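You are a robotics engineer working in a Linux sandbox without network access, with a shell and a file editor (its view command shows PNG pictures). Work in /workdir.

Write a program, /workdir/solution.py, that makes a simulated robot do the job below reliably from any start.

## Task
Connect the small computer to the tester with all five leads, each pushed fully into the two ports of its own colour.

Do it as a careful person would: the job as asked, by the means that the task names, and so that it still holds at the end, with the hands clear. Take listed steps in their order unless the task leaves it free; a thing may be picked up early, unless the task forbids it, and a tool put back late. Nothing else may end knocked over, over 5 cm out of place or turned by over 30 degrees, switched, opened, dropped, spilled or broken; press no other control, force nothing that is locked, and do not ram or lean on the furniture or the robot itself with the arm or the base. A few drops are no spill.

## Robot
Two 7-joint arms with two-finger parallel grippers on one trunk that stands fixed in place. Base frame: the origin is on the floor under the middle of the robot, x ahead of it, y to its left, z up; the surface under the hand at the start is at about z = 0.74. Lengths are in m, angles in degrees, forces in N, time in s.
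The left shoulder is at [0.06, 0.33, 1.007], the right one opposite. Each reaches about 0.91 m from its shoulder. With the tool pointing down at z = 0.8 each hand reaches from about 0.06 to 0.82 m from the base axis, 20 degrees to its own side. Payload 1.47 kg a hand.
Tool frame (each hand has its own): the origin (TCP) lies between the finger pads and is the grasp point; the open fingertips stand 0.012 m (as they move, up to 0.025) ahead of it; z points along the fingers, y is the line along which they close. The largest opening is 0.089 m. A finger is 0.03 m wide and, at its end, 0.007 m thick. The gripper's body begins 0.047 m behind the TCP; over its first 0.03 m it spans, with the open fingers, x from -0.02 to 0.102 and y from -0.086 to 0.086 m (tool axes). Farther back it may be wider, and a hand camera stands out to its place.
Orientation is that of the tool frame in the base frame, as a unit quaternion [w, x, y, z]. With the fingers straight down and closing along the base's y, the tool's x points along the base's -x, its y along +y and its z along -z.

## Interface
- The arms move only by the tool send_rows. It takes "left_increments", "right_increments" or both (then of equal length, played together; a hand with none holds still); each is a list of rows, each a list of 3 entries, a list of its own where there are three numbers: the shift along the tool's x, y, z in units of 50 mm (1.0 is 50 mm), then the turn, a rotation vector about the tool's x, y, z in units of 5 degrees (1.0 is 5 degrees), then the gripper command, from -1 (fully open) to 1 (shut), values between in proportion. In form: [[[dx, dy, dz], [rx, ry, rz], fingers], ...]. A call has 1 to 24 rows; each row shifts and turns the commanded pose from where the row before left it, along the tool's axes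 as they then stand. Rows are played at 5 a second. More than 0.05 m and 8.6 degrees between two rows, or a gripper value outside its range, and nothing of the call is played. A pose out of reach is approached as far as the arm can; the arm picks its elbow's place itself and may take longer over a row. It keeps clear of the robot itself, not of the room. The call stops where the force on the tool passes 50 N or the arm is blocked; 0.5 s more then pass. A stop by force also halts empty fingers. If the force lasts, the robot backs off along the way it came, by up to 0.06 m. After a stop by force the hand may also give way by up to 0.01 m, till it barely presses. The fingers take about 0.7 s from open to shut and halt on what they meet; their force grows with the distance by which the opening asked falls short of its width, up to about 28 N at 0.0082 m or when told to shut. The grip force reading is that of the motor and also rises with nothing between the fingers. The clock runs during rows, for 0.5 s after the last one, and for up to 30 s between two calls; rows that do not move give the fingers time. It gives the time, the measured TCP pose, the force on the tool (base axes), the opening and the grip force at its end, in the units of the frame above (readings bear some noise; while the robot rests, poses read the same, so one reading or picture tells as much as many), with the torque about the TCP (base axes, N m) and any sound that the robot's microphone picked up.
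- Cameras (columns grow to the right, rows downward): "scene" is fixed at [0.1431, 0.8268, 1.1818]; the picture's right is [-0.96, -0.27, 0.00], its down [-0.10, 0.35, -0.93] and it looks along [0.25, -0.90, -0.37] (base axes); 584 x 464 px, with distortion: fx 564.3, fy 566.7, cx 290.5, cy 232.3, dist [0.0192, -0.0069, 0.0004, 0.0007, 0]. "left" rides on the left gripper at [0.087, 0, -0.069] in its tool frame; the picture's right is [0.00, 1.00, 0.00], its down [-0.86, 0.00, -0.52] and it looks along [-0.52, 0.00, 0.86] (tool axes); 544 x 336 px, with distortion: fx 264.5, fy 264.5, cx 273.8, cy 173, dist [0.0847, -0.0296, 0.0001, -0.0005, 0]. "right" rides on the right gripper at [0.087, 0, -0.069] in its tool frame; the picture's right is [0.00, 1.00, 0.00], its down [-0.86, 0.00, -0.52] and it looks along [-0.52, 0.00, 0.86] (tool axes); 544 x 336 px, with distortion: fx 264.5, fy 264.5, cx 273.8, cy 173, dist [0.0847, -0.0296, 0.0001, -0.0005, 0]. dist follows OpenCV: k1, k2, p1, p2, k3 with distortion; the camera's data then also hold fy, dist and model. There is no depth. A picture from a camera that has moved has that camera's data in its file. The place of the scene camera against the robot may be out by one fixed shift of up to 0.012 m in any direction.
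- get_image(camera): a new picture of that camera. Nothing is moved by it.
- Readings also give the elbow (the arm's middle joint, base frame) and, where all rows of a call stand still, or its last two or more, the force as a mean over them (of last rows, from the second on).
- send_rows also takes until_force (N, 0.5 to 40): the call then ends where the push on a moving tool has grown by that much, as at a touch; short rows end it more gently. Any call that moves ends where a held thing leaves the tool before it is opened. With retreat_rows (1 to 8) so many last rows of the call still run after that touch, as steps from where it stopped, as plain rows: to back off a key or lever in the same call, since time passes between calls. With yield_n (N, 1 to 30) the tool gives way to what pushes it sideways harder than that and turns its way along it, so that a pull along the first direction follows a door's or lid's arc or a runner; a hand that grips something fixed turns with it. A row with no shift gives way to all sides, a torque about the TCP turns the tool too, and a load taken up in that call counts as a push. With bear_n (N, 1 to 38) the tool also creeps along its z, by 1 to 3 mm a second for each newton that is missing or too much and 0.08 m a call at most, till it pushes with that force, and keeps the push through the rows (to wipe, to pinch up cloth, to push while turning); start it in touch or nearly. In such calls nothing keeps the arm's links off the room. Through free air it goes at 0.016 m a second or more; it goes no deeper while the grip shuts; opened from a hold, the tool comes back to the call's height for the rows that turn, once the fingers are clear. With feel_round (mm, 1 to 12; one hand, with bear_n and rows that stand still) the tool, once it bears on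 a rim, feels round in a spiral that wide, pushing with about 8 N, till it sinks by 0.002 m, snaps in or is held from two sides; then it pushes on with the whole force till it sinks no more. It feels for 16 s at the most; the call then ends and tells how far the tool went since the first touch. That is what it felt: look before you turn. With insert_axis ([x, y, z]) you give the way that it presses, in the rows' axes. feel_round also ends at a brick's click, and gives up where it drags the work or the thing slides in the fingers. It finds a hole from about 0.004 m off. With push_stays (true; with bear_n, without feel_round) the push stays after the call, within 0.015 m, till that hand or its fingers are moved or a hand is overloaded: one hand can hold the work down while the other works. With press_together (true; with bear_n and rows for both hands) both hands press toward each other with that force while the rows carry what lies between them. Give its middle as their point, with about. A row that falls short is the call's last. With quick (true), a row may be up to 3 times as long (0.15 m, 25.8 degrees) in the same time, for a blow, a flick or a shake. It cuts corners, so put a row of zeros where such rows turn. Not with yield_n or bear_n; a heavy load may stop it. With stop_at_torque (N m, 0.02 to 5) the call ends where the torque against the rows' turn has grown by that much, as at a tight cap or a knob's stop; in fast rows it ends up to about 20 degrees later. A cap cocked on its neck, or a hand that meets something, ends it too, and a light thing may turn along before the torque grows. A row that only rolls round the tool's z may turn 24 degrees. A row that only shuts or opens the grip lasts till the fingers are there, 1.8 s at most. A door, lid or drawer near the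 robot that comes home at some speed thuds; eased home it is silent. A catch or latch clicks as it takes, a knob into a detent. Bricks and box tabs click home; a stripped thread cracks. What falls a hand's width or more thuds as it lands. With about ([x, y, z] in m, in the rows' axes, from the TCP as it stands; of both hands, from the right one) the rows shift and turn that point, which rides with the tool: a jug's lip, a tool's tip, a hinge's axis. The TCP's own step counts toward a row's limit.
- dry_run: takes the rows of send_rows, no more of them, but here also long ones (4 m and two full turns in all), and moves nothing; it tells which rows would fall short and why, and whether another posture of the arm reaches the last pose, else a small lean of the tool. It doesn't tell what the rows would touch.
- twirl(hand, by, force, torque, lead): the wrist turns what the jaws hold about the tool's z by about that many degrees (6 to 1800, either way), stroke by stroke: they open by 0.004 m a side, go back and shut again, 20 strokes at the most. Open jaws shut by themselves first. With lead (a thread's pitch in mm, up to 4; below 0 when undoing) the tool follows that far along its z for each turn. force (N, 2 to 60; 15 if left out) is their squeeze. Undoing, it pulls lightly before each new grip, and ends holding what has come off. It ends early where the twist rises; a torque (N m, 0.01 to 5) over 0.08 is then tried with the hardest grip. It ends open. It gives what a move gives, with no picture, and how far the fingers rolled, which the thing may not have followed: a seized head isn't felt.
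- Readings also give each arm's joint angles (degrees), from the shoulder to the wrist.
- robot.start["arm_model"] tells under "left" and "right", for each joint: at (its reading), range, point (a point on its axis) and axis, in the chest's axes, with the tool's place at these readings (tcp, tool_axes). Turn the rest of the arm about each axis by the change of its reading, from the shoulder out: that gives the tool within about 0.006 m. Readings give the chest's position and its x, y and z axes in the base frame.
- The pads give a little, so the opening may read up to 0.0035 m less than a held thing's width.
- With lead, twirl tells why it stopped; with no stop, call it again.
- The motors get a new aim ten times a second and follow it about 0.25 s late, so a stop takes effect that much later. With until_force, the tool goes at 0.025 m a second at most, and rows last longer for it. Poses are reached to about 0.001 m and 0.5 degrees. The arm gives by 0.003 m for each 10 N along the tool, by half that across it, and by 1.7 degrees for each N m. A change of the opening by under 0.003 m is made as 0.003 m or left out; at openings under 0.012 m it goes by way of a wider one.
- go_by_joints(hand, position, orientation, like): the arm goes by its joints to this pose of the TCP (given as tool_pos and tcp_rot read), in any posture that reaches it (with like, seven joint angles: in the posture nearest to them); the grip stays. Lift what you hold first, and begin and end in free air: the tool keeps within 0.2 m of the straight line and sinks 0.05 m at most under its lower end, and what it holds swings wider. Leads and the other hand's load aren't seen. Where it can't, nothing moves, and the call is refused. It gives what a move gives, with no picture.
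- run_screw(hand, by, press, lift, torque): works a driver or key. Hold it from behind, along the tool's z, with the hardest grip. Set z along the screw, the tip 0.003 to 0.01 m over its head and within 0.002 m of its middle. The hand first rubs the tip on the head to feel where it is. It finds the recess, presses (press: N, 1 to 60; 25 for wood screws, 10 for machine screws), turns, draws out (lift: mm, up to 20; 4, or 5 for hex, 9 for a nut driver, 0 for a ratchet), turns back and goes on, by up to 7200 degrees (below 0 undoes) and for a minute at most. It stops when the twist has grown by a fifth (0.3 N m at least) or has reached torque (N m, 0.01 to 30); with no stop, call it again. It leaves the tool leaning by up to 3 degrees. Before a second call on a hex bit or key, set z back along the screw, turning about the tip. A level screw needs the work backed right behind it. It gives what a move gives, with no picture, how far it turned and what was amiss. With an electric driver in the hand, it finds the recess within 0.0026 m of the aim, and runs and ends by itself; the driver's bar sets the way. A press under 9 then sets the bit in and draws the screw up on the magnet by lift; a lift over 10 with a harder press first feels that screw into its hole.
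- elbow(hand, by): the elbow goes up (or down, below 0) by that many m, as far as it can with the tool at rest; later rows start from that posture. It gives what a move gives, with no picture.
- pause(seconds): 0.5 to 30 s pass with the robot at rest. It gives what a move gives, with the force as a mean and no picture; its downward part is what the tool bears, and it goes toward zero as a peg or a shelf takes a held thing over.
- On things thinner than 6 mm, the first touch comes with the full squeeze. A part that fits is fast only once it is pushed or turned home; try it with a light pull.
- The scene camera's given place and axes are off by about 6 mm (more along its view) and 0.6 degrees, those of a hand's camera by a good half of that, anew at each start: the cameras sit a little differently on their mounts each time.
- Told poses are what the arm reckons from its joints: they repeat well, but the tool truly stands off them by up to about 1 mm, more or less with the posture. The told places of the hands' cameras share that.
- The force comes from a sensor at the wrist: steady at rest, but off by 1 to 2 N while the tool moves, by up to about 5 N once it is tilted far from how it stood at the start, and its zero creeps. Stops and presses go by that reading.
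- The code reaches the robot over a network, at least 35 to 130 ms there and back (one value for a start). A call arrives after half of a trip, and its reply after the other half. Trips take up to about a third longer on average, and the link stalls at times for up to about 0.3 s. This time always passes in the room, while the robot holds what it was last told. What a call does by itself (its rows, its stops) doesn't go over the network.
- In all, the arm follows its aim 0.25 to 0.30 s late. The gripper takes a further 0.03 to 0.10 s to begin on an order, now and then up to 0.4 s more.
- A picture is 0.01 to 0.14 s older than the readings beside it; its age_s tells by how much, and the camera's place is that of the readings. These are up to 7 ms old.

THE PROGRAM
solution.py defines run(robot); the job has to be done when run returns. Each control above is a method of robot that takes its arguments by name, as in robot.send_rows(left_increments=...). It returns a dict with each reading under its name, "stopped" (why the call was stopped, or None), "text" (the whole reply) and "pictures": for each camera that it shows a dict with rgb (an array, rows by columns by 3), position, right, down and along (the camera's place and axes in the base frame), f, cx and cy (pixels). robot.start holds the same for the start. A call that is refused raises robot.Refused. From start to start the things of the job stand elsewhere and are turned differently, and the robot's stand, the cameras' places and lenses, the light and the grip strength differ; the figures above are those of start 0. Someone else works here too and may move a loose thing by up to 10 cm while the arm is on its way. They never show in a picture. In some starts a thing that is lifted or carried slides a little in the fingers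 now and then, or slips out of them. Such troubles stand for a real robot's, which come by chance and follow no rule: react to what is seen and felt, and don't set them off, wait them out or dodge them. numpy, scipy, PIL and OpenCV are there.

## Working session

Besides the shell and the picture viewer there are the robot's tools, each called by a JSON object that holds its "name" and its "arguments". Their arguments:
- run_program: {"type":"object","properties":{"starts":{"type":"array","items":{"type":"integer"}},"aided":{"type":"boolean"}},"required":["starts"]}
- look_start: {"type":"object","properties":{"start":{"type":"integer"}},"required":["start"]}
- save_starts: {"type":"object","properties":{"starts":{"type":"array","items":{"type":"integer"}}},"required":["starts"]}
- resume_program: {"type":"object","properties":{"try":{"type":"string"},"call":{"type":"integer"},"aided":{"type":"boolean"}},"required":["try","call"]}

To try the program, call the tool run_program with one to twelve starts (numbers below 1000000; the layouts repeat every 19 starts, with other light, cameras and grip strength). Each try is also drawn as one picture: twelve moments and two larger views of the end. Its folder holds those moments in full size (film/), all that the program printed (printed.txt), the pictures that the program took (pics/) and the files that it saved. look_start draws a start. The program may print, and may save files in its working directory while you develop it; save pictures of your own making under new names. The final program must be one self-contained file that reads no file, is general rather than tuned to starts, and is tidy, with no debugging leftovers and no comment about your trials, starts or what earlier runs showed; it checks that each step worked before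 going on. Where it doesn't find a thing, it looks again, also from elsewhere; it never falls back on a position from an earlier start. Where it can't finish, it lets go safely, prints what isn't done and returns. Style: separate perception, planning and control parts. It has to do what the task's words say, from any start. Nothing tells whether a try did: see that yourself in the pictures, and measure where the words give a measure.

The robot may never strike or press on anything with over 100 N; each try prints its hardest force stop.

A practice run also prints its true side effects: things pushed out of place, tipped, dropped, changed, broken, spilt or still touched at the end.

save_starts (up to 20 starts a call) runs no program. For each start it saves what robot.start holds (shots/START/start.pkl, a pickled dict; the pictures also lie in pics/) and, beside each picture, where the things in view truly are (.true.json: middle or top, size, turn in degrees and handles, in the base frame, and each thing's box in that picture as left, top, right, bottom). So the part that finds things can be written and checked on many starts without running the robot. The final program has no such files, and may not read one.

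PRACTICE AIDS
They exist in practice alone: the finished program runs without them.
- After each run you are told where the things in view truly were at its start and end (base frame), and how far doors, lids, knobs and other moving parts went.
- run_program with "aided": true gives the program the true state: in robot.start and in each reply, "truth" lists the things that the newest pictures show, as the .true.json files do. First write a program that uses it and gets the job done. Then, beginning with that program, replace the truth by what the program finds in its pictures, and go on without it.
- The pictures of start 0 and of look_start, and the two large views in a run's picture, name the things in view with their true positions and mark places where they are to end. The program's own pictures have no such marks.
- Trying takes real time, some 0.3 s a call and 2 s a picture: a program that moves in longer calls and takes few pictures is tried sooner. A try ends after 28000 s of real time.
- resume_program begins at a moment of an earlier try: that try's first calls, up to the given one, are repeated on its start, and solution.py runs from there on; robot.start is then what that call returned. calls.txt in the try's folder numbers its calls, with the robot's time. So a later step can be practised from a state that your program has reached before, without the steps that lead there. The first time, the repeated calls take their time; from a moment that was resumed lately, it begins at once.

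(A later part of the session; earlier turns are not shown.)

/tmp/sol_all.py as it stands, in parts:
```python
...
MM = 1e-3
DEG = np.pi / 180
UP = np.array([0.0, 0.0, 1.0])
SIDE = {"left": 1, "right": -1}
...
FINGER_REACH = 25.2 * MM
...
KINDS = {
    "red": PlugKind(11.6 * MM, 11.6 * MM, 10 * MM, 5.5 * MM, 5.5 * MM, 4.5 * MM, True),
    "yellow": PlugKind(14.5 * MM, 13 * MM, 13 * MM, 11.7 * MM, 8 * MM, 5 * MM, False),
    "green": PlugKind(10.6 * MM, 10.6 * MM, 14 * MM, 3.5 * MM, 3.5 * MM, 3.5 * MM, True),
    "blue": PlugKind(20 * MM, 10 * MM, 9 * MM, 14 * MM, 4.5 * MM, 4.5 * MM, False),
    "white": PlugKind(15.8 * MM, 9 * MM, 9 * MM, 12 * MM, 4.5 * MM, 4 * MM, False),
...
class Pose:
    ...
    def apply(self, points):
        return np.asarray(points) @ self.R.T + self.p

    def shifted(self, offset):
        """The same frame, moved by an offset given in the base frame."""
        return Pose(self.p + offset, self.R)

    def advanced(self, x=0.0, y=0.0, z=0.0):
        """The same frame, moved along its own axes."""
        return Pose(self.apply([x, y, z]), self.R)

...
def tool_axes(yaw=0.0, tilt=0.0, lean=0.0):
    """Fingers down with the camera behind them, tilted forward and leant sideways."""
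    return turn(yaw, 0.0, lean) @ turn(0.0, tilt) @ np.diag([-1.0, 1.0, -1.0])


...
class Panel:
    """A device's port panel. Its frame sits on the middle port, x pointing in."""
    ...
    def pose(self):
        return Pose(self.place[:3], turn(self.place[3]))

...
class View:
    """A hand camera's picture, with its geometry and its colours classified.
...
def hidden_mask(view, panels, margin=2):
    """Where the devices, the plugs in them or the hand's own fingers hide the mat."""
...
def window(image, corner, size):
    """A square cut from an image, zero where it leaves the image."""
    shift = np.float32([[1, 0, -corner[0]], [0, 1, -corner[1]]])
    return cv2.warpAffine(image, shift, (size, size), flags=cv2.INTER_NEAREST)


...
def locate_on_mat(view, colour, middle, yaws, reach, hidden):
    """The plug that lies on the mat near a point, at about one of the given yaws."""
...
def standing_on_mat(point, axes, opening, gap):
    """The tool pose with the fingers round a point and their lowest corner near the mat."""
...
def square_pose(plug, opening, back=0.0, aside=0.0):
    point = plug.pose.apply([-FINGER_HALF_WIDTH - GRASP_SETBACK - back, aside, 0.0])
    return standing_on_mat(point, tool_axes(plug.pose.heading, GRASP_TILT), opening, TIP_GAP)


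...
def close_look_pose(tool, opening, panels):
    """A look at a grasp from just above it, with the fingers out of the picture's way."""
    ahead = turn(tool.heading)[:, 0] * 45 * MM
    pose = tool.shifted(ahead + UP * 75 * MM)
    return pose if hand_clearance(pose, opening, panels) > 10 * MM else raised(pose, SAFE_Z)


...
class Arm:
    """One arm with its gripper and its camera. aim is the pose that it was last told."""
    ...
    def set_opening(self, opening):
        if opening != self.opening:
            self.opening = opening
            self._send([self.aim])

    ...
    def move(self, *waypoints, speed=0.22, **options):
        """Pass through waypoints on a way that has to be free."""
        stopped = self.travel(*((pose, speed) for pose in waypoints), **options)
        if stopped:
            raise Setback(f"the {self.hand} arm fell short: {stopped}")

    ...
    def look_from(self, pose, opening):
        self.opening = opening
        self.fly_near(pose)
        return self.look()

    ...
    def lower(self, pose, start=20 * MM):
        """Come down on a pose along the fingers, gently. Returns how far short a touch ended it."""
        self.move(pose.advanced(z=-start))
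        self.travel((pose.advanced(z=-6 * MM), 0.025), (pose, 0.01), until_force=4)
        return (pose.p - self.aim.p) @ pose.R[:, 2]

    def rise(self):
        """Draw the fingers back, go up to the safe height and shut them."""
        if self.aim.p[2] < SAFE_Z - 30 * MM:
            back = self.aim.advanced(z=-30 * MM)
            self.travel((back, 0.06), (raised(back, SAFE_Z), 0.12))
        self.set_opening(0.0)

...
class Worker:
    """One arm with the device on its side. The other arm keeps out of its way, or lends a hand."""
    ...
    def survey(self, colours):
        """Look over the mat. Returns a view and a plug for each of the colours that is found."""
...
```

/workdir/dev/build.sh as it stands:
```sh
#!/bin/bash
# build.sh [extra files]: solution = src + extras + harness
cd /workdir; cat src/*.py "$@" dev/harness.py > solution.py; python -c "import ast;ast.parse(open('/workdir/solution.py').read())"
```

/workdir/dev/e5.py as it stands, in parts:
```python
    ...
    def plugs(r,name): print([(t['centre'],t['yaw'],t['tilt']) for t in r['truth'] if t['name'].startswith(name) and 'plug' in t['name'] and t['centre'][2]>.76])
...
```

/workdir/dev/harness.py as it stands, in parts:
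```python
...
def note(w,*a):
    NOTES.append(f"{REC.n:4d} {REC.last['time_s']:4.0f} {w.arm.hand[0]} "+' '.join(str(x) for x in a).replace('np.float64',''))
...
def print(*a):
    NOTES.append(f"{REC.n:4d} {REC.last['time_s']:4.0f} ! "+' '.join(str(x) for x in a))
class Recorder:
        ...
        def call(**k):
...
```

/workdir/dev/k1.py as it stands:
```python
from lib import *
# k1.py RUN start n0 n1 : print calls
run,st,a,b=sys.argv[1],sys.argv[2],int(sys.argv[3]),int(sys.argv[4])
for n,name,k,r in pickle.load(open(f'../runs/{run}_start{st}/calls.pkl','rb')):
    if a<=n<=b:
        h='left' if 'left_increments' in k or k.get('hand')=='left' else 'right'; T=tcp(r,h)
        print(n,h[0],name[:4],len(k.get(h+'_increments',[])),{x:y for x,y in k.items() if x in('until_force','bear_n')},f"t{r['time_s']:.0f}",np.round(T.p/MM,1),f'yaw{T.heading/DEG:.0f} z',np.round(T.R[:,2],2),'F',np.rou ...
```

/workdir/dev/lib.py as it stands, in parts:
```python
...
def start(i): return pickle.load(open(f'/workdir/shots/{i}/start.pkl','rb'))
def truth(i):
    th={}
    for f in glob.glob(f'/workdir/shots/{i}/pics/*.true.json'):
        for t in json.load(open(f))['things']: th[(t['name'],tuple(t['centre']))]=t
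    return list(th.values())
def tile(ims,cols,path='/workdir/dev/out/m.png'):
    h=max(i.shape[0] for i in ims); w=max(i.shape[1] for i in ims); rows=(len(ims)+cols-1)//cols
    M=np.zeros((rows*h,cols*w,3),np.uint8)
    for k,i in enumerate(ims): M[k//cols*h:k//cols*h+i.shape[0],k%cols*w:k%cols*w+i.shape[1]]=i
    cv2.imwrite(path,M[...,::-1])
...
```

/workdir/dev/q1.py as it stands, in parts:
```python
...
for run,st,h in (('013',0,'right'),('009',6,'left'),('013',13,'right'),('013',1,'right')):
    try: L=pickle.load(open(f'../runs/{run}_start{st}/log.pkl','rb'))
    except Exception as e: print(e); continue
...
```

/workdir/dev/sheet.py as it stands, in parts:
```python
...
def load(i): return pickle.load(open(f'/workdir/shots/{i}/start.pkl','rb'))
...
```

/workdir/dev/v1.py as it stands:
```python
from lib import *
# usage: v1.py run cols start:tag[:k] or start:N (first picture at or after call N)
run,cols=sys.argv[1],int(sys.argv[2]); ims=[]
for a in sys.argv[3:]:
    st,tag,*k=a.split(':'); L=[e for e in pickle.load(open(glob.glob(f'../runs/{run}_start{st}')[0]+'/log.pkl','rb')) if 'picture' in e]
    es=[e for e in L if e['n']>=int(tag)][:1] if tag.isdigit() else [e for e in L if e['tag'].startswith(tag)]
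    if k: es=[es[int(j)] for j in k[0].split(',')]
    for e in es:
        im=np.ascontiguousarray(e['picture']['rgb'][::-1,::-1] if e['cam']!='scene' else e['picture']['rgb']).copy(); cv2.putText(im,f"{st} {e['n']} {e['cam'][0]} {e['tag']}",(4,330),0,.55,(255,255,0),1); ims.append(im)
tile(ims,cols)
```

View /workdir/dev/out/m.png

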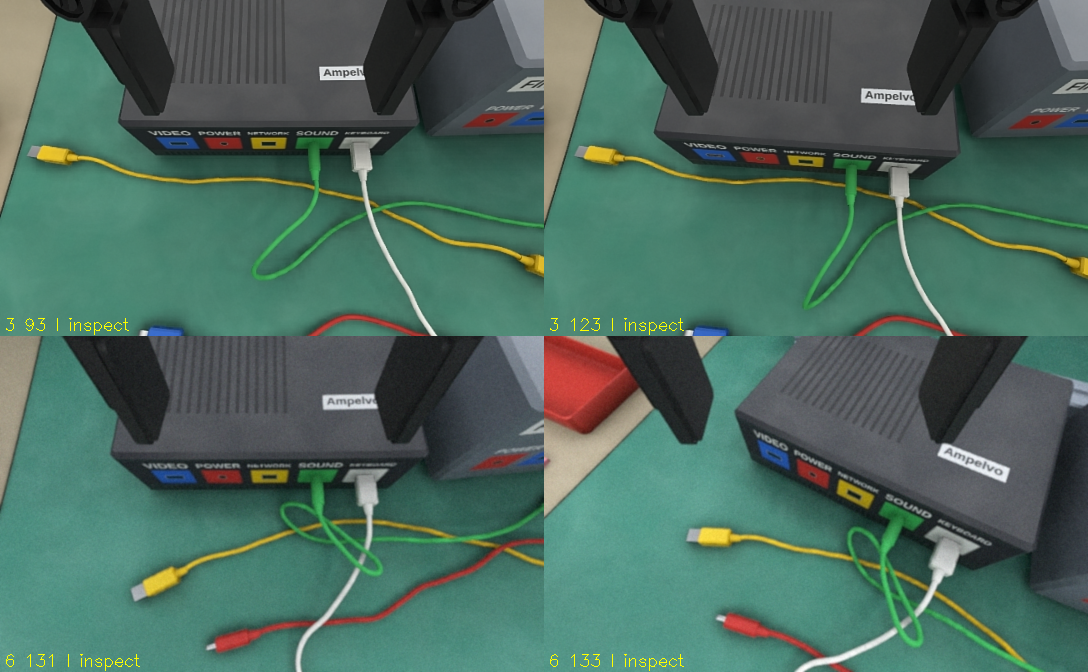

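```bash
cd /workdir/dev; cat > n.sh <<'E'
#!/bin/bash
# n.sh RUN start...: notes without routine lines
r=$1; shift
for s in "$@"; do echo "== $s"; grep -E "^ *[0-9]+ +[0-9]+ [lr!] " /workdir/runs/${r}_start$s/notes.txt | grep -vE " survey | aside | home |DO .* square cost [0-9] slide 0|pinch w|changed by as much|short [0-4]\.|calibrated 0.[7-9]${X:+|$X}" | sed -E 's/ +/ /g; s/^ ?([0-9]+) [0-9]+ /\1 /; s/the (left|right) arm fell short//; s/cost |slide 0 |at |DO //g; s/([0-9])\.[0-9]*/\1/g; s/\[ /[/g; s/ \{.*//' | cut -c1-${W:-70} | tr '\n' ';' ; echo; done
E
X="odd gaps" ./n.sh 017 0 4 12 13 14 15 16 17 1 11
```

```text
== 0
18 r PEEL green 96 [582 -282];35 ! the green cord has not come free;40 r PEEL green 184 [534 -274];78 ! the green cord has not come free;94 r PEEL green 139 [517 -271];97 r short 5;121 ! the green cord has not come free;316 ! no way is seen to take these plugs: green;328 ! no way is seen to take these plugs: green;340 ! no way is seen to take these plugs: green;352 ! no way is seen to take these plugs: green;357 r panel moved [-5 12 0 -3];451 r yellow square 101 [436 -157] -89;488 r red rake 91 slide 54 [467 -268] -84;544 r PRESS red 20;562 r STUCK [-18 0 -0] [-22 -1 2];564 ! ['heard: pop'];582 r red square 33 [482 -50] -3;589 ! Traceback (most recent call last):;
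== 4
63 l green rake 92 slide 54 [540 167] 87;108 l PRESS green 18;126 l STUCK [-15 -1 0] [-20 1 1];134 l panel moved [-17 7 0 -4];138 l PRESS green -0;157 l STUCK [4 -0 0] [-21 -1 1];165 l panel moved [-18 10 0 -4];169 l PRESS green 3;188 l STUCK [1 -0 0] [-23 2 3];196 l panel moved [-21 10 0 -4];200 l PRESS green 11;218 l STUCK [-7 0 0] [-22 0 2];226 l panel moved [-18 9 0 -3];230 l PRESS green 0;248 l STUCK [2 -0 0] [-23 1 3];256 l panel moved [-18 10 0 -3];260 l PRESS green 0;277 l STUCK [0 0 0] [-24 2 4];287 l panel moved [-19 11 0 -3];291 l PRESS green 1;307 l STUCK [1 -0 2] [-22 2 4];309 ! : stopped in row 4 (left hand): the held thing left the tool; th;319 l PRESS green 2;335 l STUCK [-1 -0 -0] [-23 1 3];343 l panel moved [-17 12 0 -3];357 l blue rake 93 slide 59 [442 241] 66;424 ! no way is seen to take these plugs: yellow, red;442 ! no way is seen to take these plugs: yellow, red;460 ! no way is seen to take these plugs: yellow, red;478 ! no way is seen to take these plugs: yellow, red;510 ! ['heard: pop'];630 ! no way is seen to take these plugs: yellow;636 ! no way is seen to take these plugs: yellow;642 ! no way is seen to take these plugs: yellow;648 ! no way is seen to take these plugs: yellow;663 l blue pinch 97 [441 230] 7;688 l blue square 25 [387 239] 36;693 ! ['heard: pop'];732 r blue square 40 [512 -99] -14;740 ! Traceback (most recent call last):;
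== 12
84 l yellow pinch 76 [579 186] 81;184 l green rake 107 slide 91 [539 17] 70;197 l green square 26 slide 18 [482 10] 42;345 r yellow square 24 slide 18 [498 -310] -122;350 r ROLL yellow;367 r ROLL yellow;384 r ROLL yellow;401 r ROLL yellow;418 r ROLL yellow;435 r ROLL yellow;452 r ROLL yellow;469 r ROLL yellow;486 r ROLL yellow;503 r ROLL yellow;548 r green rake 85 slide 56 [522 -450] -97;596 ! Not plugged in: yellow the tester.;
== 13
22 r PEEL yellow 90 [528 -290];392 r STUCK [-8 -0 0] [-22 -2 4];415 r ROLL yellow;437 ! the fingers do not hold the yellow plug squarely (17);479 r STUCK [-3 0 1 ] [-23 -1 2];488 r panel moved [-26 1 0 -4];492 r PRESS green 5;524 r yellow square 46 slide 12 [335 -253] -62;530 ! the fingers do not hold the yellow plug squarely (17);543 r yellow pinch 70 [333 -253] -64;564 r yellow square 50 [349 -238] -57;569 ! the fingers do not hold the yellow plug squarely (19);583 r yellow pinch 95 [347 -237] -60;600 r yellow square 75 [317 -244] -71;605 ! the fingers do not hold the yellow plug squarely (18);615 r yellow pinch 120 [316 -242] -71;632 r yellow square 100 [290 -214] -82;637 ! the fingers do not hold the yellow plug squarely (19);647 ! Not plugged in: yellow the tester.;
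== 14
205 l PRESS red 20;222 l STUCK [-20 0 1] [-23 1 3];224 ! ['heard: pop'];224 ! : stopped in row 7 (left hand): the held thing left the tool; th;233 l red rake 100 slide 89 [457 53] -41;244 l red rake 123 slide 76 [434 11] -26;264 l red square 25 [352 -288] -95;308 r red rake 98 slide 65 [418 -23] -53;401 r red pinch 121 [400 -54] -55;404 r short 11;404 ! something is in the way the red plug;418 r red rake 132 slide 44 [400 -54] -55;441 r ROLL white;464 r ROLL white;487 r ROLL white;510 r ROLL white;533 r ROLL white;556 r ROLL white;579 r ROLL white;602 r ROLL white;625 r ROLL white;631 ! Traceback (most recent call last):;
== 15
71 l white square 24 slide 18 [485 122] 80;113 l yellow rake 90 slide 48 [561 78] 112;128 l yellow square 17 [540 49] 131;238 r red square 21 [569 -243] -89;241 r short 9;241 ! something is in the way the red plug;251 r red square 52 slide 18 [569 -243] -89;317 r yellow rake 85 slide 60 [625 -363] -82;328 r green rake 88 slide 73 [595 -197] -121;377 r green square 27 [536 -171] -142;433 r green square 85 [556 -240] -98;436 r short 10;436 ! something is in the way the green plug;452 r green square 86 slide 42 [555 -248] -98;484 ! All five leads are connected.;
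== 16
105 l yellow square 23 [426 141] 69;128 l STUCK [-5 -0 1] [-22 2 2];137 l panel moved [-8 5 0 -1];169 l STUCK [-5 0 3] [-23 0 1];194 ! the fingers do not hold the yellow plug squarely (19);281 l yellow rake 83 slide 65 [391 172] 40;298 l yellow square 25 [339 176] 84;303 ! the fingers do not hold the yellow plug squarely (19);316 l yellow pinch 70 [338 174] 84;333 l yellow square 50 [312 182] 80;338 ! the fingers do not hold the yellow plug squarely (19);348 l yellow pinch 95 [312 182] 78;365 l yellow square 75 [293 159] 77;370 ! the fingers do not hold the yellow plug squarely (19);380 l yellow pinch 120 [292 159] 77;575 ! Not plugged in: yellow the computer.;
== 17
114 l blue square 15 [409 57] 89;149 l green pinch 84 [564 194] 91;200 l yellow pinch 84 [595 200] 84;328 r green rake 85 slide 59 [531 -288] -95;339 r green rake 113 slide 52 [525 -286] -105;350 r yellow rake 83 slide 55 [482 -244] -109;361 r yellow pinch 100 [444 -220] -135;366 ! ['heard: pop'];380 r blue pinch 92 [385 -219] -39;442 r green square 21 slide 12 [438 -264] -138;489 r ROLL yellow;510 r ROLL yellow;533 r ROLL yellow;552 r ROLL yellow;575 r ROLL yellow;598 r ROLL yellow;615 r ROLL yellow;632 r ROLL yellow;649 ! no way is seen to take these plugs: blue;657 ! Traceback (most recent call last):;
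== 1
22 r PEEL green 110 [478 -332];441 ! All five leads are connected.;
== 11
171 l blue square 10 [329 115] 90;309 r green rake 90 slide 86 [438 -258] -100;322 r green pinch 70 [380 -235] -146;407 ! All five leads are connected.;
```

```bash
cd /workdir/dev; cat x3.py | head -40; cat lib.py; grep -E "yellow" ../runs/017_start16/notes.txt | head -8 | cut -c1-120; python v1.py 017 3 16:104 16:close\ yellow:1,2 16:AB\ yellow:1,3 16:bad:0 12:close\ yellow:1 13:bad:0 14:close\ white:2
```

```text
def dev_state(reply):
    return [(t['name'][:4],t['centre'],t['yaw'],t.get('tilt')) for t in reply.get('truth',[]) if t['name'] in('tester','small computer')]
def tilted_pinches(view, clutter, plug):
    for cost, points, heading, width, height in stretches(plug):
        opening, gap = width + 9 * MM, TIP_GAP if height > 6 * MM else -1.5 * MM
        for flip,tilt in grid((0, 1),(0,10,-10,18,-18) if height>6*MM else (0,)):
            tool = standing_on_mat(points.mean(axis=0), tool_axes(heading + flip * np.pi,tilt*DEG), opening, gap)
            yield Grasp(plug, "pinch", tool, opening, 40 + cost + 20 * flip +abs(tilt)*.5+ clutter_cost(view, clutter, tool, opening))
def run(robot):
    arms=[Arm(robot,h) for h in SIDE]; panels=find_devices(arms)
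    ty=panels[1].place[:2]; cy=panels[0].place[:2]
    workers=[Worker(a,p,panels) for a,p in zip(arms,panels)]
    k=int(np.argmin([np.linalg.norm(np.r_[cy,ty]-x) for x in ([.547,.132,.529,-.146],[.47,.078,.484,-.205],[.497,.072,.489,-.218],[.547,.123,.53,-.16])]))
    i,colour=((1,'green'),(1,'green'),(0,'green'),(1,'yellow'))[k]
    w=workers[i]; arm=w.arm; workers[1-i].park(); w.calibrate(); panels[1-i].place=on_table(panels[1-i].place)
    robot.log.append(dict(tag="state", panels=[(p.place.copy(), p.colours, p.height) for p in panels], mounts=[a.mount for a in arms]))
    w.survey([colour]); plug=w.plugs[0]
    view=[v for v in w.views if v.contains(v.project(plug.middle),20)][-1]
    g=cheapest(tilted_pinches(view,clutter_map(view,plug),plug),panels,[])
    note(w,k,colour,g.cost,plug.middle,plug.pose.heading/DEG,len(plug.cord),plug.cord[-1],g.tool.p,g.tool.R[:,2])
    w.reach(g); w.grip(g)
    c=np.array([clearance(p[None],panels) for p in plug.cord]); j=int(np.argmax(c<3*MM)) if (c<3*MM).any() else len(c)-1
    P=plug.cord[j]; tip=arm.aim.apply([0,0,FINGER_REACH-4*MM]); L=np.linalg.norm(P-tip); note(w,'pin',P,L,j)
    D=w.panel; inward=D.pose.R[:,0]; h=arms[1-i]
    touch=Pose(D.pose.apply([-FINGER_HALF_WIDTH,0,D.height-PORT_HEIGHT-18*MM+FINGER_REACH]),tool_axes(D.place[3],0))
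    h.opening=0.0; h.fly(touch.shifted(-inward*15*MM)); ht=h.force
    h.travel((touch.shifted(inward*10*MM),0.025),until_force=5); note(w,'holder',(h.pose.p-touch.p)/MM,h.force-ht,h.joints)
    h.travel((h.aim.shifted(inward*3*MM+UP*3*MM),0.025)); note(w,'holder',(h.pose.p-touch.p)/MM,h.force-ht)
    out=w.side*D.pose.R[:,1]
    u=-inward*0.68+UP*0.68+out*0.25; u/=np.linalg.norm(u)
    tare=arm.force; base=arm.aim
    lim=base.shifted(P+u*0.85*L-tip)
    for _ in range(30):
        if hand_clearance(lim,20*MM,panels)>6*MM: break
        lim=lim.shifted(out*3*MM)
    arm.travel((base.shifted(UP*10*MM),0.025),(lim,0.025),until_force=20)
    low=0
    for n in range(26):
        F=arm.force-tare; note(w,n,np.round((arm.pose.p-base.p)/MM),np.round(F),np.round(np.array(robot.last[h.hand+'_force'])-ht))
import glob, pickle, json, time, sys
src=''.join(open(f).read() for f in sorted(glob.glob('/workdir/src/*.py')))
open('/tmp/sol_all.py','w').write(src)
sys.path.insert(0,'/tmp')
from sol_all import *
np.set_printoptions(precision=2,suppress=True,linewidth=170)
def start(i): return pickle.load(open(f'/workdir/shots/{i}/start.pkl','rb'))
def truth(i):
    th={}
    for f in glob.glob(f'/workdir/shots/{i}/pics/*.true.json'):
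        for t in json.load(open(f))['things']: th[(t['name'],tuple(t['centre']))]=t
    return list(th.values())
def tile(ims,cols,path='/workdir/dev/out/m.png'):
    h=max(i.shape[0] for i in ims); w=max(i.shape[1] for i in ims); rows=(len(ims)+cols-1)//cols
    M=np.zeros((rows*h,cols*w,3),np.uint8)
    for k,i in enumerate(ims): M[k//cols*h:k//cols*h+i.shape[0],k%cols*w:k%cols*w+i.shape[1]]=i
    cv2.imwrite(path,M[...,::-1])
def tcp(r,h):
    w,x,y,z=r[h+'_tcp_rot']; return Pose(np.array(r[h+'_tool_pos']),Rotation.from_quat([x,y,z,w]).as_matrix())
def surveys():
    out={}
    for d in glob.glob('/workdir/runs/00[89]_*')+glob.glob('/workdir/runs/010_*'):
        L=pickle.load(open(d+'/log.pkl','rb'))
        if L[-1]['tag']=='state': out[int(d.split('start')[1])]=L
    return dict(sorted(out.items()))
def overlay(v,rgb,items,centre,half=36,sc=6,gamma=1):
    c=np.round(v.project(centre)).astype(int)-half
    im=window((255*(np.asarray(rgb)/255)**gamma).astype(np.uint8),c,2*half); im=cv2.resize(im,None,fx=sc,fy=sc,interpolation=cv2.INTER_CUBIC)
    for colour,pose,col in items:
        for part in ('body','boot','tip'):
            q=(v.project(pose.apply(PARTS[colour][part]))-c+.5)*sc-.5
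            cv2.polylines(im,[cv2.convexHull(np.round(q).astype(np.int32))],True,col,1)
    return im
def true_pose(x):
    k=KINDS[x['name'].split()[0]]
    return Pose(np.array(x['centre'],float),turn((x['yaw']+90)*DEG)).advanced(x=(BODY_LENGTH-k.tip_length)/2)
 105  161 l DO yellow square cost 23 slide 0 at [426. 141.] 69
 147  225 l DO yellow square cost 0 slide 0 at [396. 125.] 47
 188  287 l DO yellow square cost 7 slide 0 at [392. 173.] 43
 194  294 ! the fingers do not hold the yellow plug squarely (19.5)
 281  412 l DO yellow rake cost 83 slide 65 at [391. 172.] 40
 298  441 l DO yellow square cost 25 slide 0 at [339. 176.] 84
 303  447 ! the fingers do not hold the yellow plug squarely (19.5)
 316  466 l DO yellow pinch cost 70 slide 0 at [338. 174.] 84
```

```bash
cd /workdir/dev; cat > v3.py <<'E'
from lib import *
# v3.py run cols colour start:tag[:k] ... : zoomed crops round the plug nearest to the fingers
run,cols,colour=sys.argv[1],int(sys.argv[2]),sys.argv[3]; ims=[]
for a in sys.argv[4:]:
    st,tag,*k=a.split(':'); L=[e for e in pickle.load(open(f'../runs/{run}_start{st}/log.pkl','rb')) if 'picture' in e]
    es=[e for e in L if e['n']>=int(tag)][:1] if tag.isdigit() else [e for e in L if e['tag'].startswith(tag)]
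    if k: es=[es[int(j)] for j in k[0].split(',')]
    for e in es:
        v=View(e['picture'],np.zeros(6)); t=cv2.GaussianBlur(v.colour[colour].astype(np.float32),(0,0),7); t[:,:170]=0; t[:,-170:]=0
        y,x=np.unravel_index(t.argmax(),t.shape); h=45 if e['tag'].startswith(('close','over')) else 60
        im=window(np.asarray(e['picture']['rgb']),(x-h,y-h),2*h)[::-1,::-1]; im=cv2.resize(im,(220,220),interpolation=cv2.INTER_CUBIC)
        cv2.putText(im,f"{st} {e['n']} {e['tag'][:5]}",(4,214),0,.5,(255,255,255),1); ims.append(im)
tile(ims,cols)
E
python v3.py 017 5 yellow 16:close\ yellow:0,1,2,3 16:AB\ yellow:1,3 16:bad:0,1 12:close\ yellow:1,2 13:close\ yellow:1,2,3 13:bad:0,2
```

```text
(no output)
```

View /workdir/dev/out/m.png

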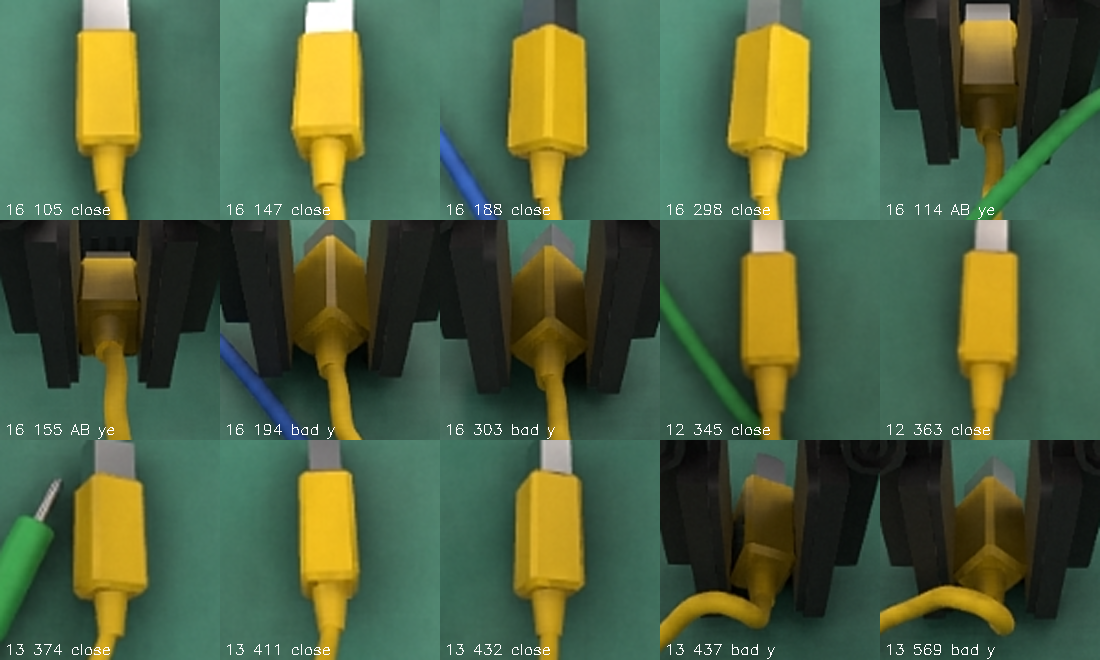

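```bash
cd /workdir/dev; python - <<'E'
from lib import *
print([t for t in truth(2) if 'yellow' in t['name'] and 'plug' in t['name']][0])
S={}
for st in (12,13,14,16,17):
    L=pickle.load(open(f'../runs/017_start{st}/log.pkl','rb')); s=[e for e in L if e['tag']=='state'][0]
    print(st,[ (e['n'],e['cam'][0],e['tag']) for e in L if e['tag'].startswith('close') and (('white' if st==14 else 'yellow') in e['tag'])][:6])
E
sed -n 343,347p ../runs/017_start12/calls.txt | cut -c1-100
```

```text
{'name': 'yellow network plug', 'centre': [0.41, 0.179, 0.748], 'size': [0.014, 0.013, 0.041], 'yaw': -3.0, 'tilt': 89, 'foot_top_z': [0.74, 0.757], 'box': [280, 94, 311, 106]}
12 [(107, 'l', 'close yellow'), (345, 'r', 'close yellow'), (363, 'r', 'close yellow'), (380, 'r', 'close yellow'), (397, 'r', 'close yellow'), (414, 'r', 'close yellow')]
13 [(113, 'l', 'close yellow'), (374, 'r', 'close yellow'), (411, 'r', 'close yellow'), (432, 'r', 'close yellow'), (524, 'r', 'close yellow'), (564, 'r', 'close yellow')]
14 [(31, 'l', 'close white'), (437, 'r', 'close white'), (460, 'r', 'close white'), (483, 'r', 'close white'), (506, 'r', 'close white'), (529, 'r', 'close white')]
16 [(105, 'l', 'close yellow'), (147, 'l', 'close yellow'), (188, 'l', 'close yellow'), (298, 'l', 'close yellow'), (333, 'l', 'close yellow'), (365, 'l', 'close yellow')]
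17 [(217, 'l', 'close yellow'), (485, 'r', 'close yellow'), (506, 'r', 'close yellow'), (529, 'r', 'close yellow'), (548, 'r', 'close yellow'), (571, 'r', 'close yellow')]
343 541.0 s get_image
344 544.5 s send_rows
345 544.6 s get_image
346 545.7 s send_rows
347 546.9 s send_rows
```

```bash
cd /workdir/dev; cat > mkstate.py <<'E'
from lib import *
# mkstate.py RUN start:call[:hand[:colour]] ... -> out/state.py with resume states keyed by tool positions
run=sys.argv[1]; out=[]
for a in sys.argv[2:]:
    st,n,h,c=(a.split(':')+['',''])[:4]; n=int(n); d=f'../runs/{run}_start{st}'
    s=[e for e in pickle.load(open(d+'/log.pkl','rb')) if e['tag']=='state'][0]
    r=[x for x in pickle.load(open(d+'/calls.pkl','rb')) if x[0]<=n][-1][3]
    seated={'l':set(),'r':set()}; cur={}
    for line in open(d+'/notes.txt'):
        w=line.split()
        if len(w)>3 and w[0].isdigit() and int(w[0])<=n:
            if w[3] in('DO','PRESS'): cur[w[2]]=w[4]
            if w[3]=='home': seated[w[2]].add(cur[w[2]])
    out.append(dict(key=list(r['left_tool_pos'])+list(r['right_tool_pos']),name=a,hand=h,colour=c,mounts=[m.tolist() for m in s['mounts']],
        panels=[(p.tolist(),cs,hh,sorted(seated[k])) for (p,cs,hh),k in zip(s['panels'],'lr')]))
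open('out/state.py','w').write(f'''
STATES={out!r}
def restore(robot):
    key=np.r_[robot.start['left_tool_pos'],robot.start['right_tool_pos']]
    S=min(STATES,key=lambda s:np.linalg.norm(key-s['key']))
    robot.start=dict(robot.start); robot.start['pictures']={{h:robot.get_image(camera=h)['pictures'][h] for h in SIDE}}
    arms=[Arm(robot,h) for h in SIDE]
    for a,m in zip(arms,S['mounts']): a.mount=np.array(m); a.opening=a.width
    panels=[Panel(np.array(p),cs,h,set(se)) for p,cs,h,se in S['panels']]
    robot.log.append(dict(tag="state", panels=[(p.place.copy(), p.colours, p.height) for p in panels], mounts=[a.mount for a in arms]))
    ws=[Worker(arms[0],arms[1],panels[0],panels),Worker(arms[1],arms[0],panels[1],panels)]
    return S,ws
''')
E
python mkstate.py 017 12:363:r:yellow 16:298:l:yellow 14:460:r:white 13:564:r:yellow
cat > x4.py <<'E'
def run(robot):
    S,ws=restore(robot); w=ws[S['hand']=='r']; arm=w.arm; colour=S['colour']; kind=KINDS[colour]
    w.survey([colour]); plug=w.plugs[0]
    def look(tag):
        nonlocal plug
        robot.tag='close '+tag
        view=arm.look_from(close_look_pose(square_pose(plug,.03),.03,w.panels),.03)
        plug=locate_on_mat(view,colour,plug.middle,plug.pose.heading+np.r_[-30:31:10]*DEG,20*MM,hidden_mask(view,w.panels))
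    look('first')
    for lean in (40,40,40,-40,-40,-40,-40,-40):
        op=.027; axes=tool_axes(plug.pose.heading)
        tool=standing_on_mat(plug.middle,axes,op,4.5*MM)
        arm.set_opening(op); arm.move(tool.advanced(z=-.04)); short=arm.lower(tool); arm.set_opening(0.0); wd=arm.width
        if not arm.holds_something: note(w,'missed'); arm.rise(); look('miss'); continue
        end=standing_on_mat(plug.middle,tool_axes(plug.pose.heading,0,lean*DEG),wd+7*MM,1.5*MM)
        end=end.shifted((plug.middle-end.apply([0,0,FINGER_REACH-3*MM]))*[1,1,0])
        arm.move(arm.aim.shifted(UP*12*MM),end.shifted(UP*8*MM),end,speed=.05); w2=arm.width
        arm.set_opening(wd+7*MM); robot.tag='rel'; arm.look()
        arm.move(arm.aim.advanced(z=-.04),speed=.05); arm.move(arm.aim.shifted(UP*.04))
        look(str(lean)); note(w,'lean',lean,f'w {wd/MM:.1f} {w2/MM:.1f} short {short/MM:.1f}',np.round(plug.middle/MM),round(plug.pose.heading/DEG),round(plug.score,2))
E
./build.sh dev/out/state.py dev/x4.py
```

```text
(no output)
```

{"name": "resume_program", "arguments": {"try": "017_start16", "call": 298}}

```text
start 16: the program ran to its end; ended at 528 s after 66 calls; force stops 0; side effects: test network a is still touched; picture: runs/018_start16/film.png
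truly, at the start (base frame, m): white keyboard lead middle [0.278, -0.143, 0.742]; white keyboard plug middle [0.268, 0.116, 0.745], turned 2.0 degrees; white keyboard plug middle [0.287, -0.402, 0.745], turned -178.0 degrees; blue video lead middle [0.347, 0.001, 0.743]; blue video plug middle [0.373, 0.248, 0.745], turned -4.0 degrees; blue video plug middle [0.314, -0.244, 0.745], turned 173.0 degrees; red power lead middle [0.342, -0.029, 0.742]; red power plug middle [0.314, 0.225, 0.746], turned 8.0 degrees; red power plug middle [0.369, -0.284, 0.746], turned -175.0 degrees; yellow network lead middle [0.406, -0.094, 0.744]; yellow network plug middle [0.428, 0.148, 0.747], turned -19.0 degrees; yellow network plug middle [0.411, -0.341, 0.747], turned 179.0 degrees; green sound lead middle [0.411, -0.02, 0.743]; green sound plug middle [0.414, 0.24, 0.745], turned -1.0 degrees; green sound plug middle [0.409, -0.28, 0.75], turned -176.0 degrees; tester middle [0.577, -0.216, 0.8], turned -89.0 degrees
truly, at the end (base frame, m): white keyboard lead middle [0.309, -0.15, 0.75]; white keyboard plug middle [0.46, -0.005, 0.78], turned -95.0 degrees; white keyboard plug middle [0.287, -0.395, 0.745], turned -178.0 degrees; blue video lead middle [0.351, 0.008, 0.752]; blue video plug middle [0.474, 0.166, 0.779], turned -95.0 degrees; blue video plug middle [0.316, -0.231, 0.745], turned 173.0 degrees; red power lead middle [0.36, -0.032, 0.752]; red power plug middle [0.471, 0.124, 0.78], turned -95.0 degrees; red power plug middle [0.368, -0.281, 0.746], turned -178.0 degrees; yellow network lead middle [0.383, -0.055, 0.749]; yellow network plug middle [0.348, 0.175, 0.762], turned 146.0 degrees; yellow network plug middle [0.399, -0.302, 0.747], turned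 90.0 degrees; green sound lead middle [0.396, -0.041, 0.754]; green sound plug middle [0.466, 0.038, 0.78], turned -95.0 degrees; green sound plug middle [0.39, -0.272, 0.745], turned 1.0 degrees; small computer middle [0.566, 0.072, 0.779], turned -95.0 degrees
Traceback (most recent call last):
  File "solution.py", line 1753, in run
    try: _run(REC)
         ~~~~^^^^^
  File "solution.py", line 1715, in run
    arm.move(arm.aim.shifted(UP*12*MM),end.shifted(UP*8*MM),end,speed=.05); w2=arm.width
    ~~~~~~~~^^^^^^^^^^^^^^^^^^^^^^^^^^^^^^^^^^^^^^^^^^^^^^^^^^^^^^^^^^^^^^
  File "solution.py", line 1249, in move
    raise Setback(f"the {self.hand} arm fell short: {stopped}")
<run_path>.Setback: the left arm fell short: out of reach

0 setbacks;   66  528 ! Traceback (most recent call last):
  File "solution.py", line 1753, in run
    try: _run(REC)
         ~~~~^^^^^
  File "solution.py", line 1715, in run
    arm.move(arm.aim.shifted(UP*12*
```

{"name": "resume_program", "arguments": {"try": "017_start12", "call": 363}}

```text
start 12: the program ran to its end; ended at 641 s after 50 calls; force stops 1, the hardest at 50 N; side effects: test network b is still touched; picture: runs/019_start12/film.png
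truly, at the start (base frame, m): white keyboard lead middle [0.392, -0.246, 0.743]; white keyboard plug middle [0.314, 0.002, 0.745], turned 18.0 degrees; white keyboard plug middle [0.456, -0.497, 0.745], turned -167.0 degrees; blue video lead middle [0.354, -0.104, 0.742]; blue video plug middle [0.371, 0.143, 0.745], turned -3.0 degrees; blue video plug middle [0.339, -0.352, 0.745], turned 176.0 degrees; red power lead middle [0.459, -0.181, 0.742]; red power plug middle [0.464, 0.078, 0.746], turned -1.0 degrees; red power plug middle [0.455, -0.441, 0.746], turned 179.0 degrees; yellow network lead middle [0.538, -0.051, 0.743]; yellow network plug middle [0.58, 0.195, 0.747], turned -8.0 degrees; yellow network plug middle [0.509, -0.297, 0.747], turned 179.0 degrees; green sound lead middle [0.53, -0.226, 0.742]; green sound plug middle [0.542, 0.025, 0.745], turned -20.0 degrees; green sound plug middle [0.524, -0.485, 0.745], turned 177.0 degrees; tester middle [0.668, -0.331, 0.8], turned -95.0 degrees
truly, at the end (base frame, m): white keyboard lead middle [0.429, -0.257, 0.749]; white keyboard plug middle [0.574, -0.127, 0.78], turned -86.0 degrees; white keyboard plug middle [0.454, -0.488, 0.745], turned -166.0 degrees; blue video lead middle [0.465, -0.111, 0.762]; blue video plug middle [0.561, 0.044, 0.78], turned -86.0 degrees; blue video plug middle [0.572, -0.279, 0.78], turned -95.0 degrees; red power lead middle [0.466, -0.133, 0.757]; red power plug middle [0.565, 0.002, 0.78], turned -87.0 degrees; yellow network lead middle [0.468, -0.129, 0.753]; yellow network plug middle [0.57, -0.041, 0.78], turned -86.0 degrees; yellow network plug middle [0.456, -0.33, 0.763], turned 135.0 degrees; green sound lead middle [0.496, -0.219, 0.751];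 green sound plug middle [0.573, -0.084, 0.78], turned -86.0 degrees; green sound plug middle [0.521, -0.461, 0.745], turned 173.0 degrees; tester middle [0.668, -0.331, 0.8], turned -95.0 degrees; new board middle [0.475, 0.385, 0.759], turned -90.0 degrees
ast):
  File "solution.py", line 1753, in run
    try: _run(REC)
         ~~~~^^^^^
  File "solution.py", line 1715, in run
    arm.move(arm.aim.shifted(UP*12*MM),end.shifted(UP*8*MM),end,speed=.05); w2=arm.width
    ~~~~~~~~^^^^^^^^^^^^^^^^^^^^^^^^^^^^^^^^^^^^^^^^^^^^^^^^^^^^^^^^^^^^^^
  File "solution.py", line 1249, in move
    raise Setback(f"the {self.hand} arm fell short: {stopped}")
<run_path>.Setback: the right arm fell short: stopped in row 9 (right hand): the force on the tool passed its limit at 50 N (the readings are from after the stop); the commanded pose is now the measured one

0 setbacks;   50  641 ! Traceback (most recent call last):
  File "solution.py", line 1753, in run
    try: _run(REC)
         ~~~~^^^^^
  File "solution.py", line 1715, in run
    arm.move(arm.aim.shifted(UP*12*
```

```bash
cd /workdir/dev; grep -E " lean|missed" ../runs/018_start16/notes.txt ../runs/019_start12/notes.txt | cut -d: -f2; cp -r ../runs/019_start12 ../runs/018_start12; python v3.py 018 6 yellow 16:close 12:close; python k1.py 019 12 46 50;  python k1.py 018 16 64 66
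```

```text
  24  470 l lean 40 w 19.2 19.2 short 0.0 [338. 175. 747.] 74 0.92
  36  485 l lean 40 w 19.2 19.2 short 0.0 [340. 174. 747.] 67 0.9
  48  500 l lean 40 w 19.2 19.2 short 0.0 [342. 173. 747.] 62 0.88
  60  518 l lean -40 w 19.2 19.2 short 0.0 [345. 171. 747.] 55 0.94
  20  600 r lean 40 w 13.2 13.2 short 0.0 [ 456. -317.  746.] -131 1.1
  32  616 r lean 40 w 13.2 13.2 short 0.0 [ 460. -321.  746.] -128 1.09
  44  632 r lean 40 w 13.2 13.2 short 0.0 [ 462. -324.  746.] -126 1.09
46 r send 3 {} t634 [ 462.1 -325.3  809.1] yaw-126 z [ 0.   -0.01 -1.  ] F [ 0.  -0.1  0.4] T [ 0.01  0.01 -0.01] w27.2 
47 r send 2 {} t635 [ 462.3 -325.5  789.8] yaw-126 z [ 0.   -0.01 -1.  ] F [ 0.1 -0.1  0.3] T [ 0.01  0.03 -0.01] w27.2 
48 r send 8 {'until_force': 4} t638 [ 461.8 -326.5  769.5] yaw-126 z [ 0.   -0.01 -1.  ] F [-0.1 -0.3  0.5] T [ 0.04  0.   -0.01] w27.2 
49 r send 1 {} t638 [ 462.5 -325.5  769.5] yaw-126 z [ 0.   -0.01 -1.  ] F [ 0.  -0.3  0.6] T [ 0.04  0.02 -0.01] w13.2 
50 r send 9 {} t641 [ 469.4 -332.9  780.3] yaw-125 z [-0.48  0.35 -0.8 ] F [ 0.3 -1.   0.3] T [ 0.04  0.08 -0.04] w13.2 stopped in row 9 (
64 l send 8 {'until_force': 4} t524 [345.1 170.3 770.5] yaw55 z [-0.  0. -1.] F [0.5 0.1 0.3] T [-0.03  0.05  0.01] w26.8 
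65 l send 1 {} t525 [344.9 170.4 770.7] yaw55 z [-0.  0. -1.] F [0.  0.5 1.1] T [-0.02  0.09  0.  ] w14.0 
66 l send 9 {} t528 [333.9 177.  780.4] yaw55 z [ 0.48 -0.34 -0.81] F [ 0.8  0.9 -0.5] T [-0.08  0.07 -0.08] w13.5 
```

View /workdir/dev/out/m.png

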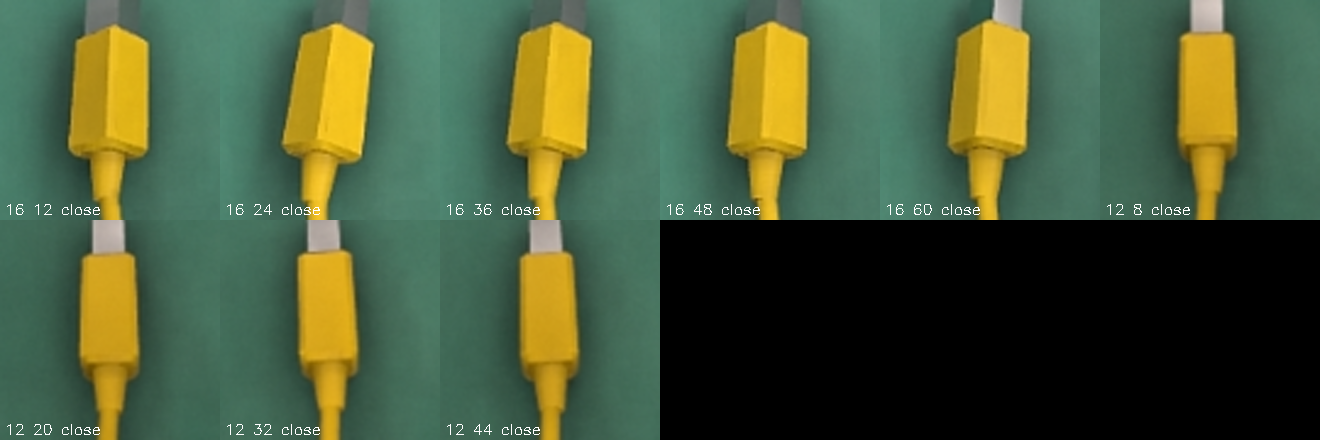

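```bash
cd /workdir/dev; cp out/m.png out/m0.png; python - <<'E'
from lib import *
ims=[]
for d in ('018_start16','019_start12'):
    for e in pickle.load(open(f'../runs/{d}/log.pkl','rb')):
        if e['tag']=='rel' and len(ims)<(3 if d[2]=='8' else 6):
            im=np.asarray(e['picture']['rgb'])[60:240,182:362][::-1,::-1]; ims.append(cv2.resize(im,(220,220),interpolation=cv2.INTER_CUBIC))
tile(ims,6,'out/m2.png')
E
ls ../runs/019_start12/film | head -20
```

```text
00_0s.png
01_27s.png
02_54s.png
03_97s.png
04_121s.png
05_156s.png
06_203s.png
07_254s.png
08_314s.png
09_439s.png
10_545s.png
11_641s.png
```

View /workdir/dev/out/m2.png

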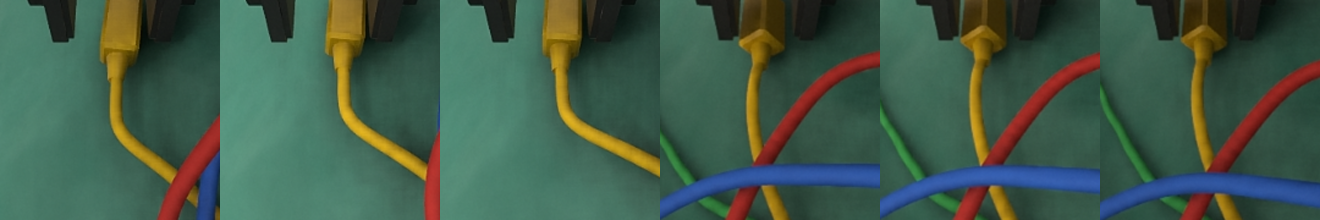

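```bash
cd /workdir/dev; rm -rf ../runs/018_start12; python k1.py 017 17 362 367 | cut -c1-140; python k1.py 017 4 508 510 | cut -c1-140; python k1.py 017 4 690 693 | cut -c1-140; for s in 1 11 12 13 15 16 17; do grep "odd gaps" ../runs/017_start$s/notes.txt | cut -c1-5,11-52 | sed -E 's/odd gaps//; s/ +/ /g; s/\].*/]/' | head -4 | tr '\n' ';'; echo; done; python v1.py 017 2 17:355 17:359 17:372 17:376
```

```text
362 r send 12 {} t587 [ 481.8 -183.6  833.7] yaw-139 z [ 0.  0. -1.] F [0.  0.1 0.5] T [-0.05  0.01 -0.01] w13.9 
363 r send 3 {} t589 [ 481.7 -184.3  783.3] yaw-139 z [ 0.  0. -1.] F [-0.1  0.4  0.3] T [-0.08 -0.01 -0.01] w13.9 
364 r send 8 {'until_force': 4} t591 [ 481.7 -183.9  764.6] yaw-139 z [ 0.  0. -1.] F [-0.2  0.   2.7] T [-0.09  0.04 -0.01] w13.9 
365 r send 1 {} t592 [ 481.8 -184.   764.1] yaw-139 z [-0. -0. -1.] F [-0.6 -0.6  3.3] T [-0.08  0.03 -0.03] w2.7 
366 r send 12 {'until_force': 9} t598 [ 393.1 -190.2  788.5] yaw-133 z [ 0. -0. -1.] F [0.8 1.1 0.3] T [-0.05  0.01 -0.03] w2.7 
367 r send 6 {'until_force': 4} t600 [ 392.7 -190.3  768.1] yaw-133 z [ 0. -0. -1.] F [0.  0.3 2.3] T [-0.06  0.01 -0.02] w2.7 
508 r send 2 {} t752 [ 539.4 -151.9  801.7] yaw-2 z [ 0.06 -0.   -1.  ] F [-7.9  2.7  0.1] T [ 0.12  0.24 -0.09] w19.9 
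509 r send 2 {} t753 [ 540.1 -152.   801.9] yaw-2 z [ 0.06 -0.   -1.  ] F [-9.9  1.7  1.5] T [ 0.08  0.3  -0.12] w19.9 
510 r send 2 {} t754 [ 541.5 -152.4  801.6] yaw-2 z [ 0.06 -0.   -1.  ] F [-9.7  2.1  1.1] T [0.08 0.27 0.07] w19.9 
690 l send 3 {} t1044 [378.9 233.1 788.7] yaw36 z [ 0.06  0.04 -1.  ] F [-0.3  0.2  0.3] T [-0.05 -0.04  0.01] w28.1 
691 l send 7 {'until_force': 4} t1046 [380.3 233.3 768.5] yaw36 z [ 0.06  0.04 -1.  ] F [0.1 0.4 0.3] T [-0.06  0.02  0.01] w28.1 
692 l send 1 {} t1046 [380.2 233.3 768.6] yaw36 z [ 0.06  0.04 -1.  ] F [0.  0.6 0.8] T [-0.05  0.03  0.01] w20.3 
693 l send 16 {'until_force': 9} t1053 [381.6 292.2 843.8] yaw-23 z [ 0.07 -0.03 -1.  ] F [ 0.2  0.  -0.3] T [-0.02  0.03  0.03] w19.9 



 488 r [-1. inf 4.5 -0.5 -0.5]; 490 r [-1.5 inf 5. -1. -0.5];


 372 r [-0.5 inf inf inf inf]; 374 r [-0.5 inf inf inf inf];
```

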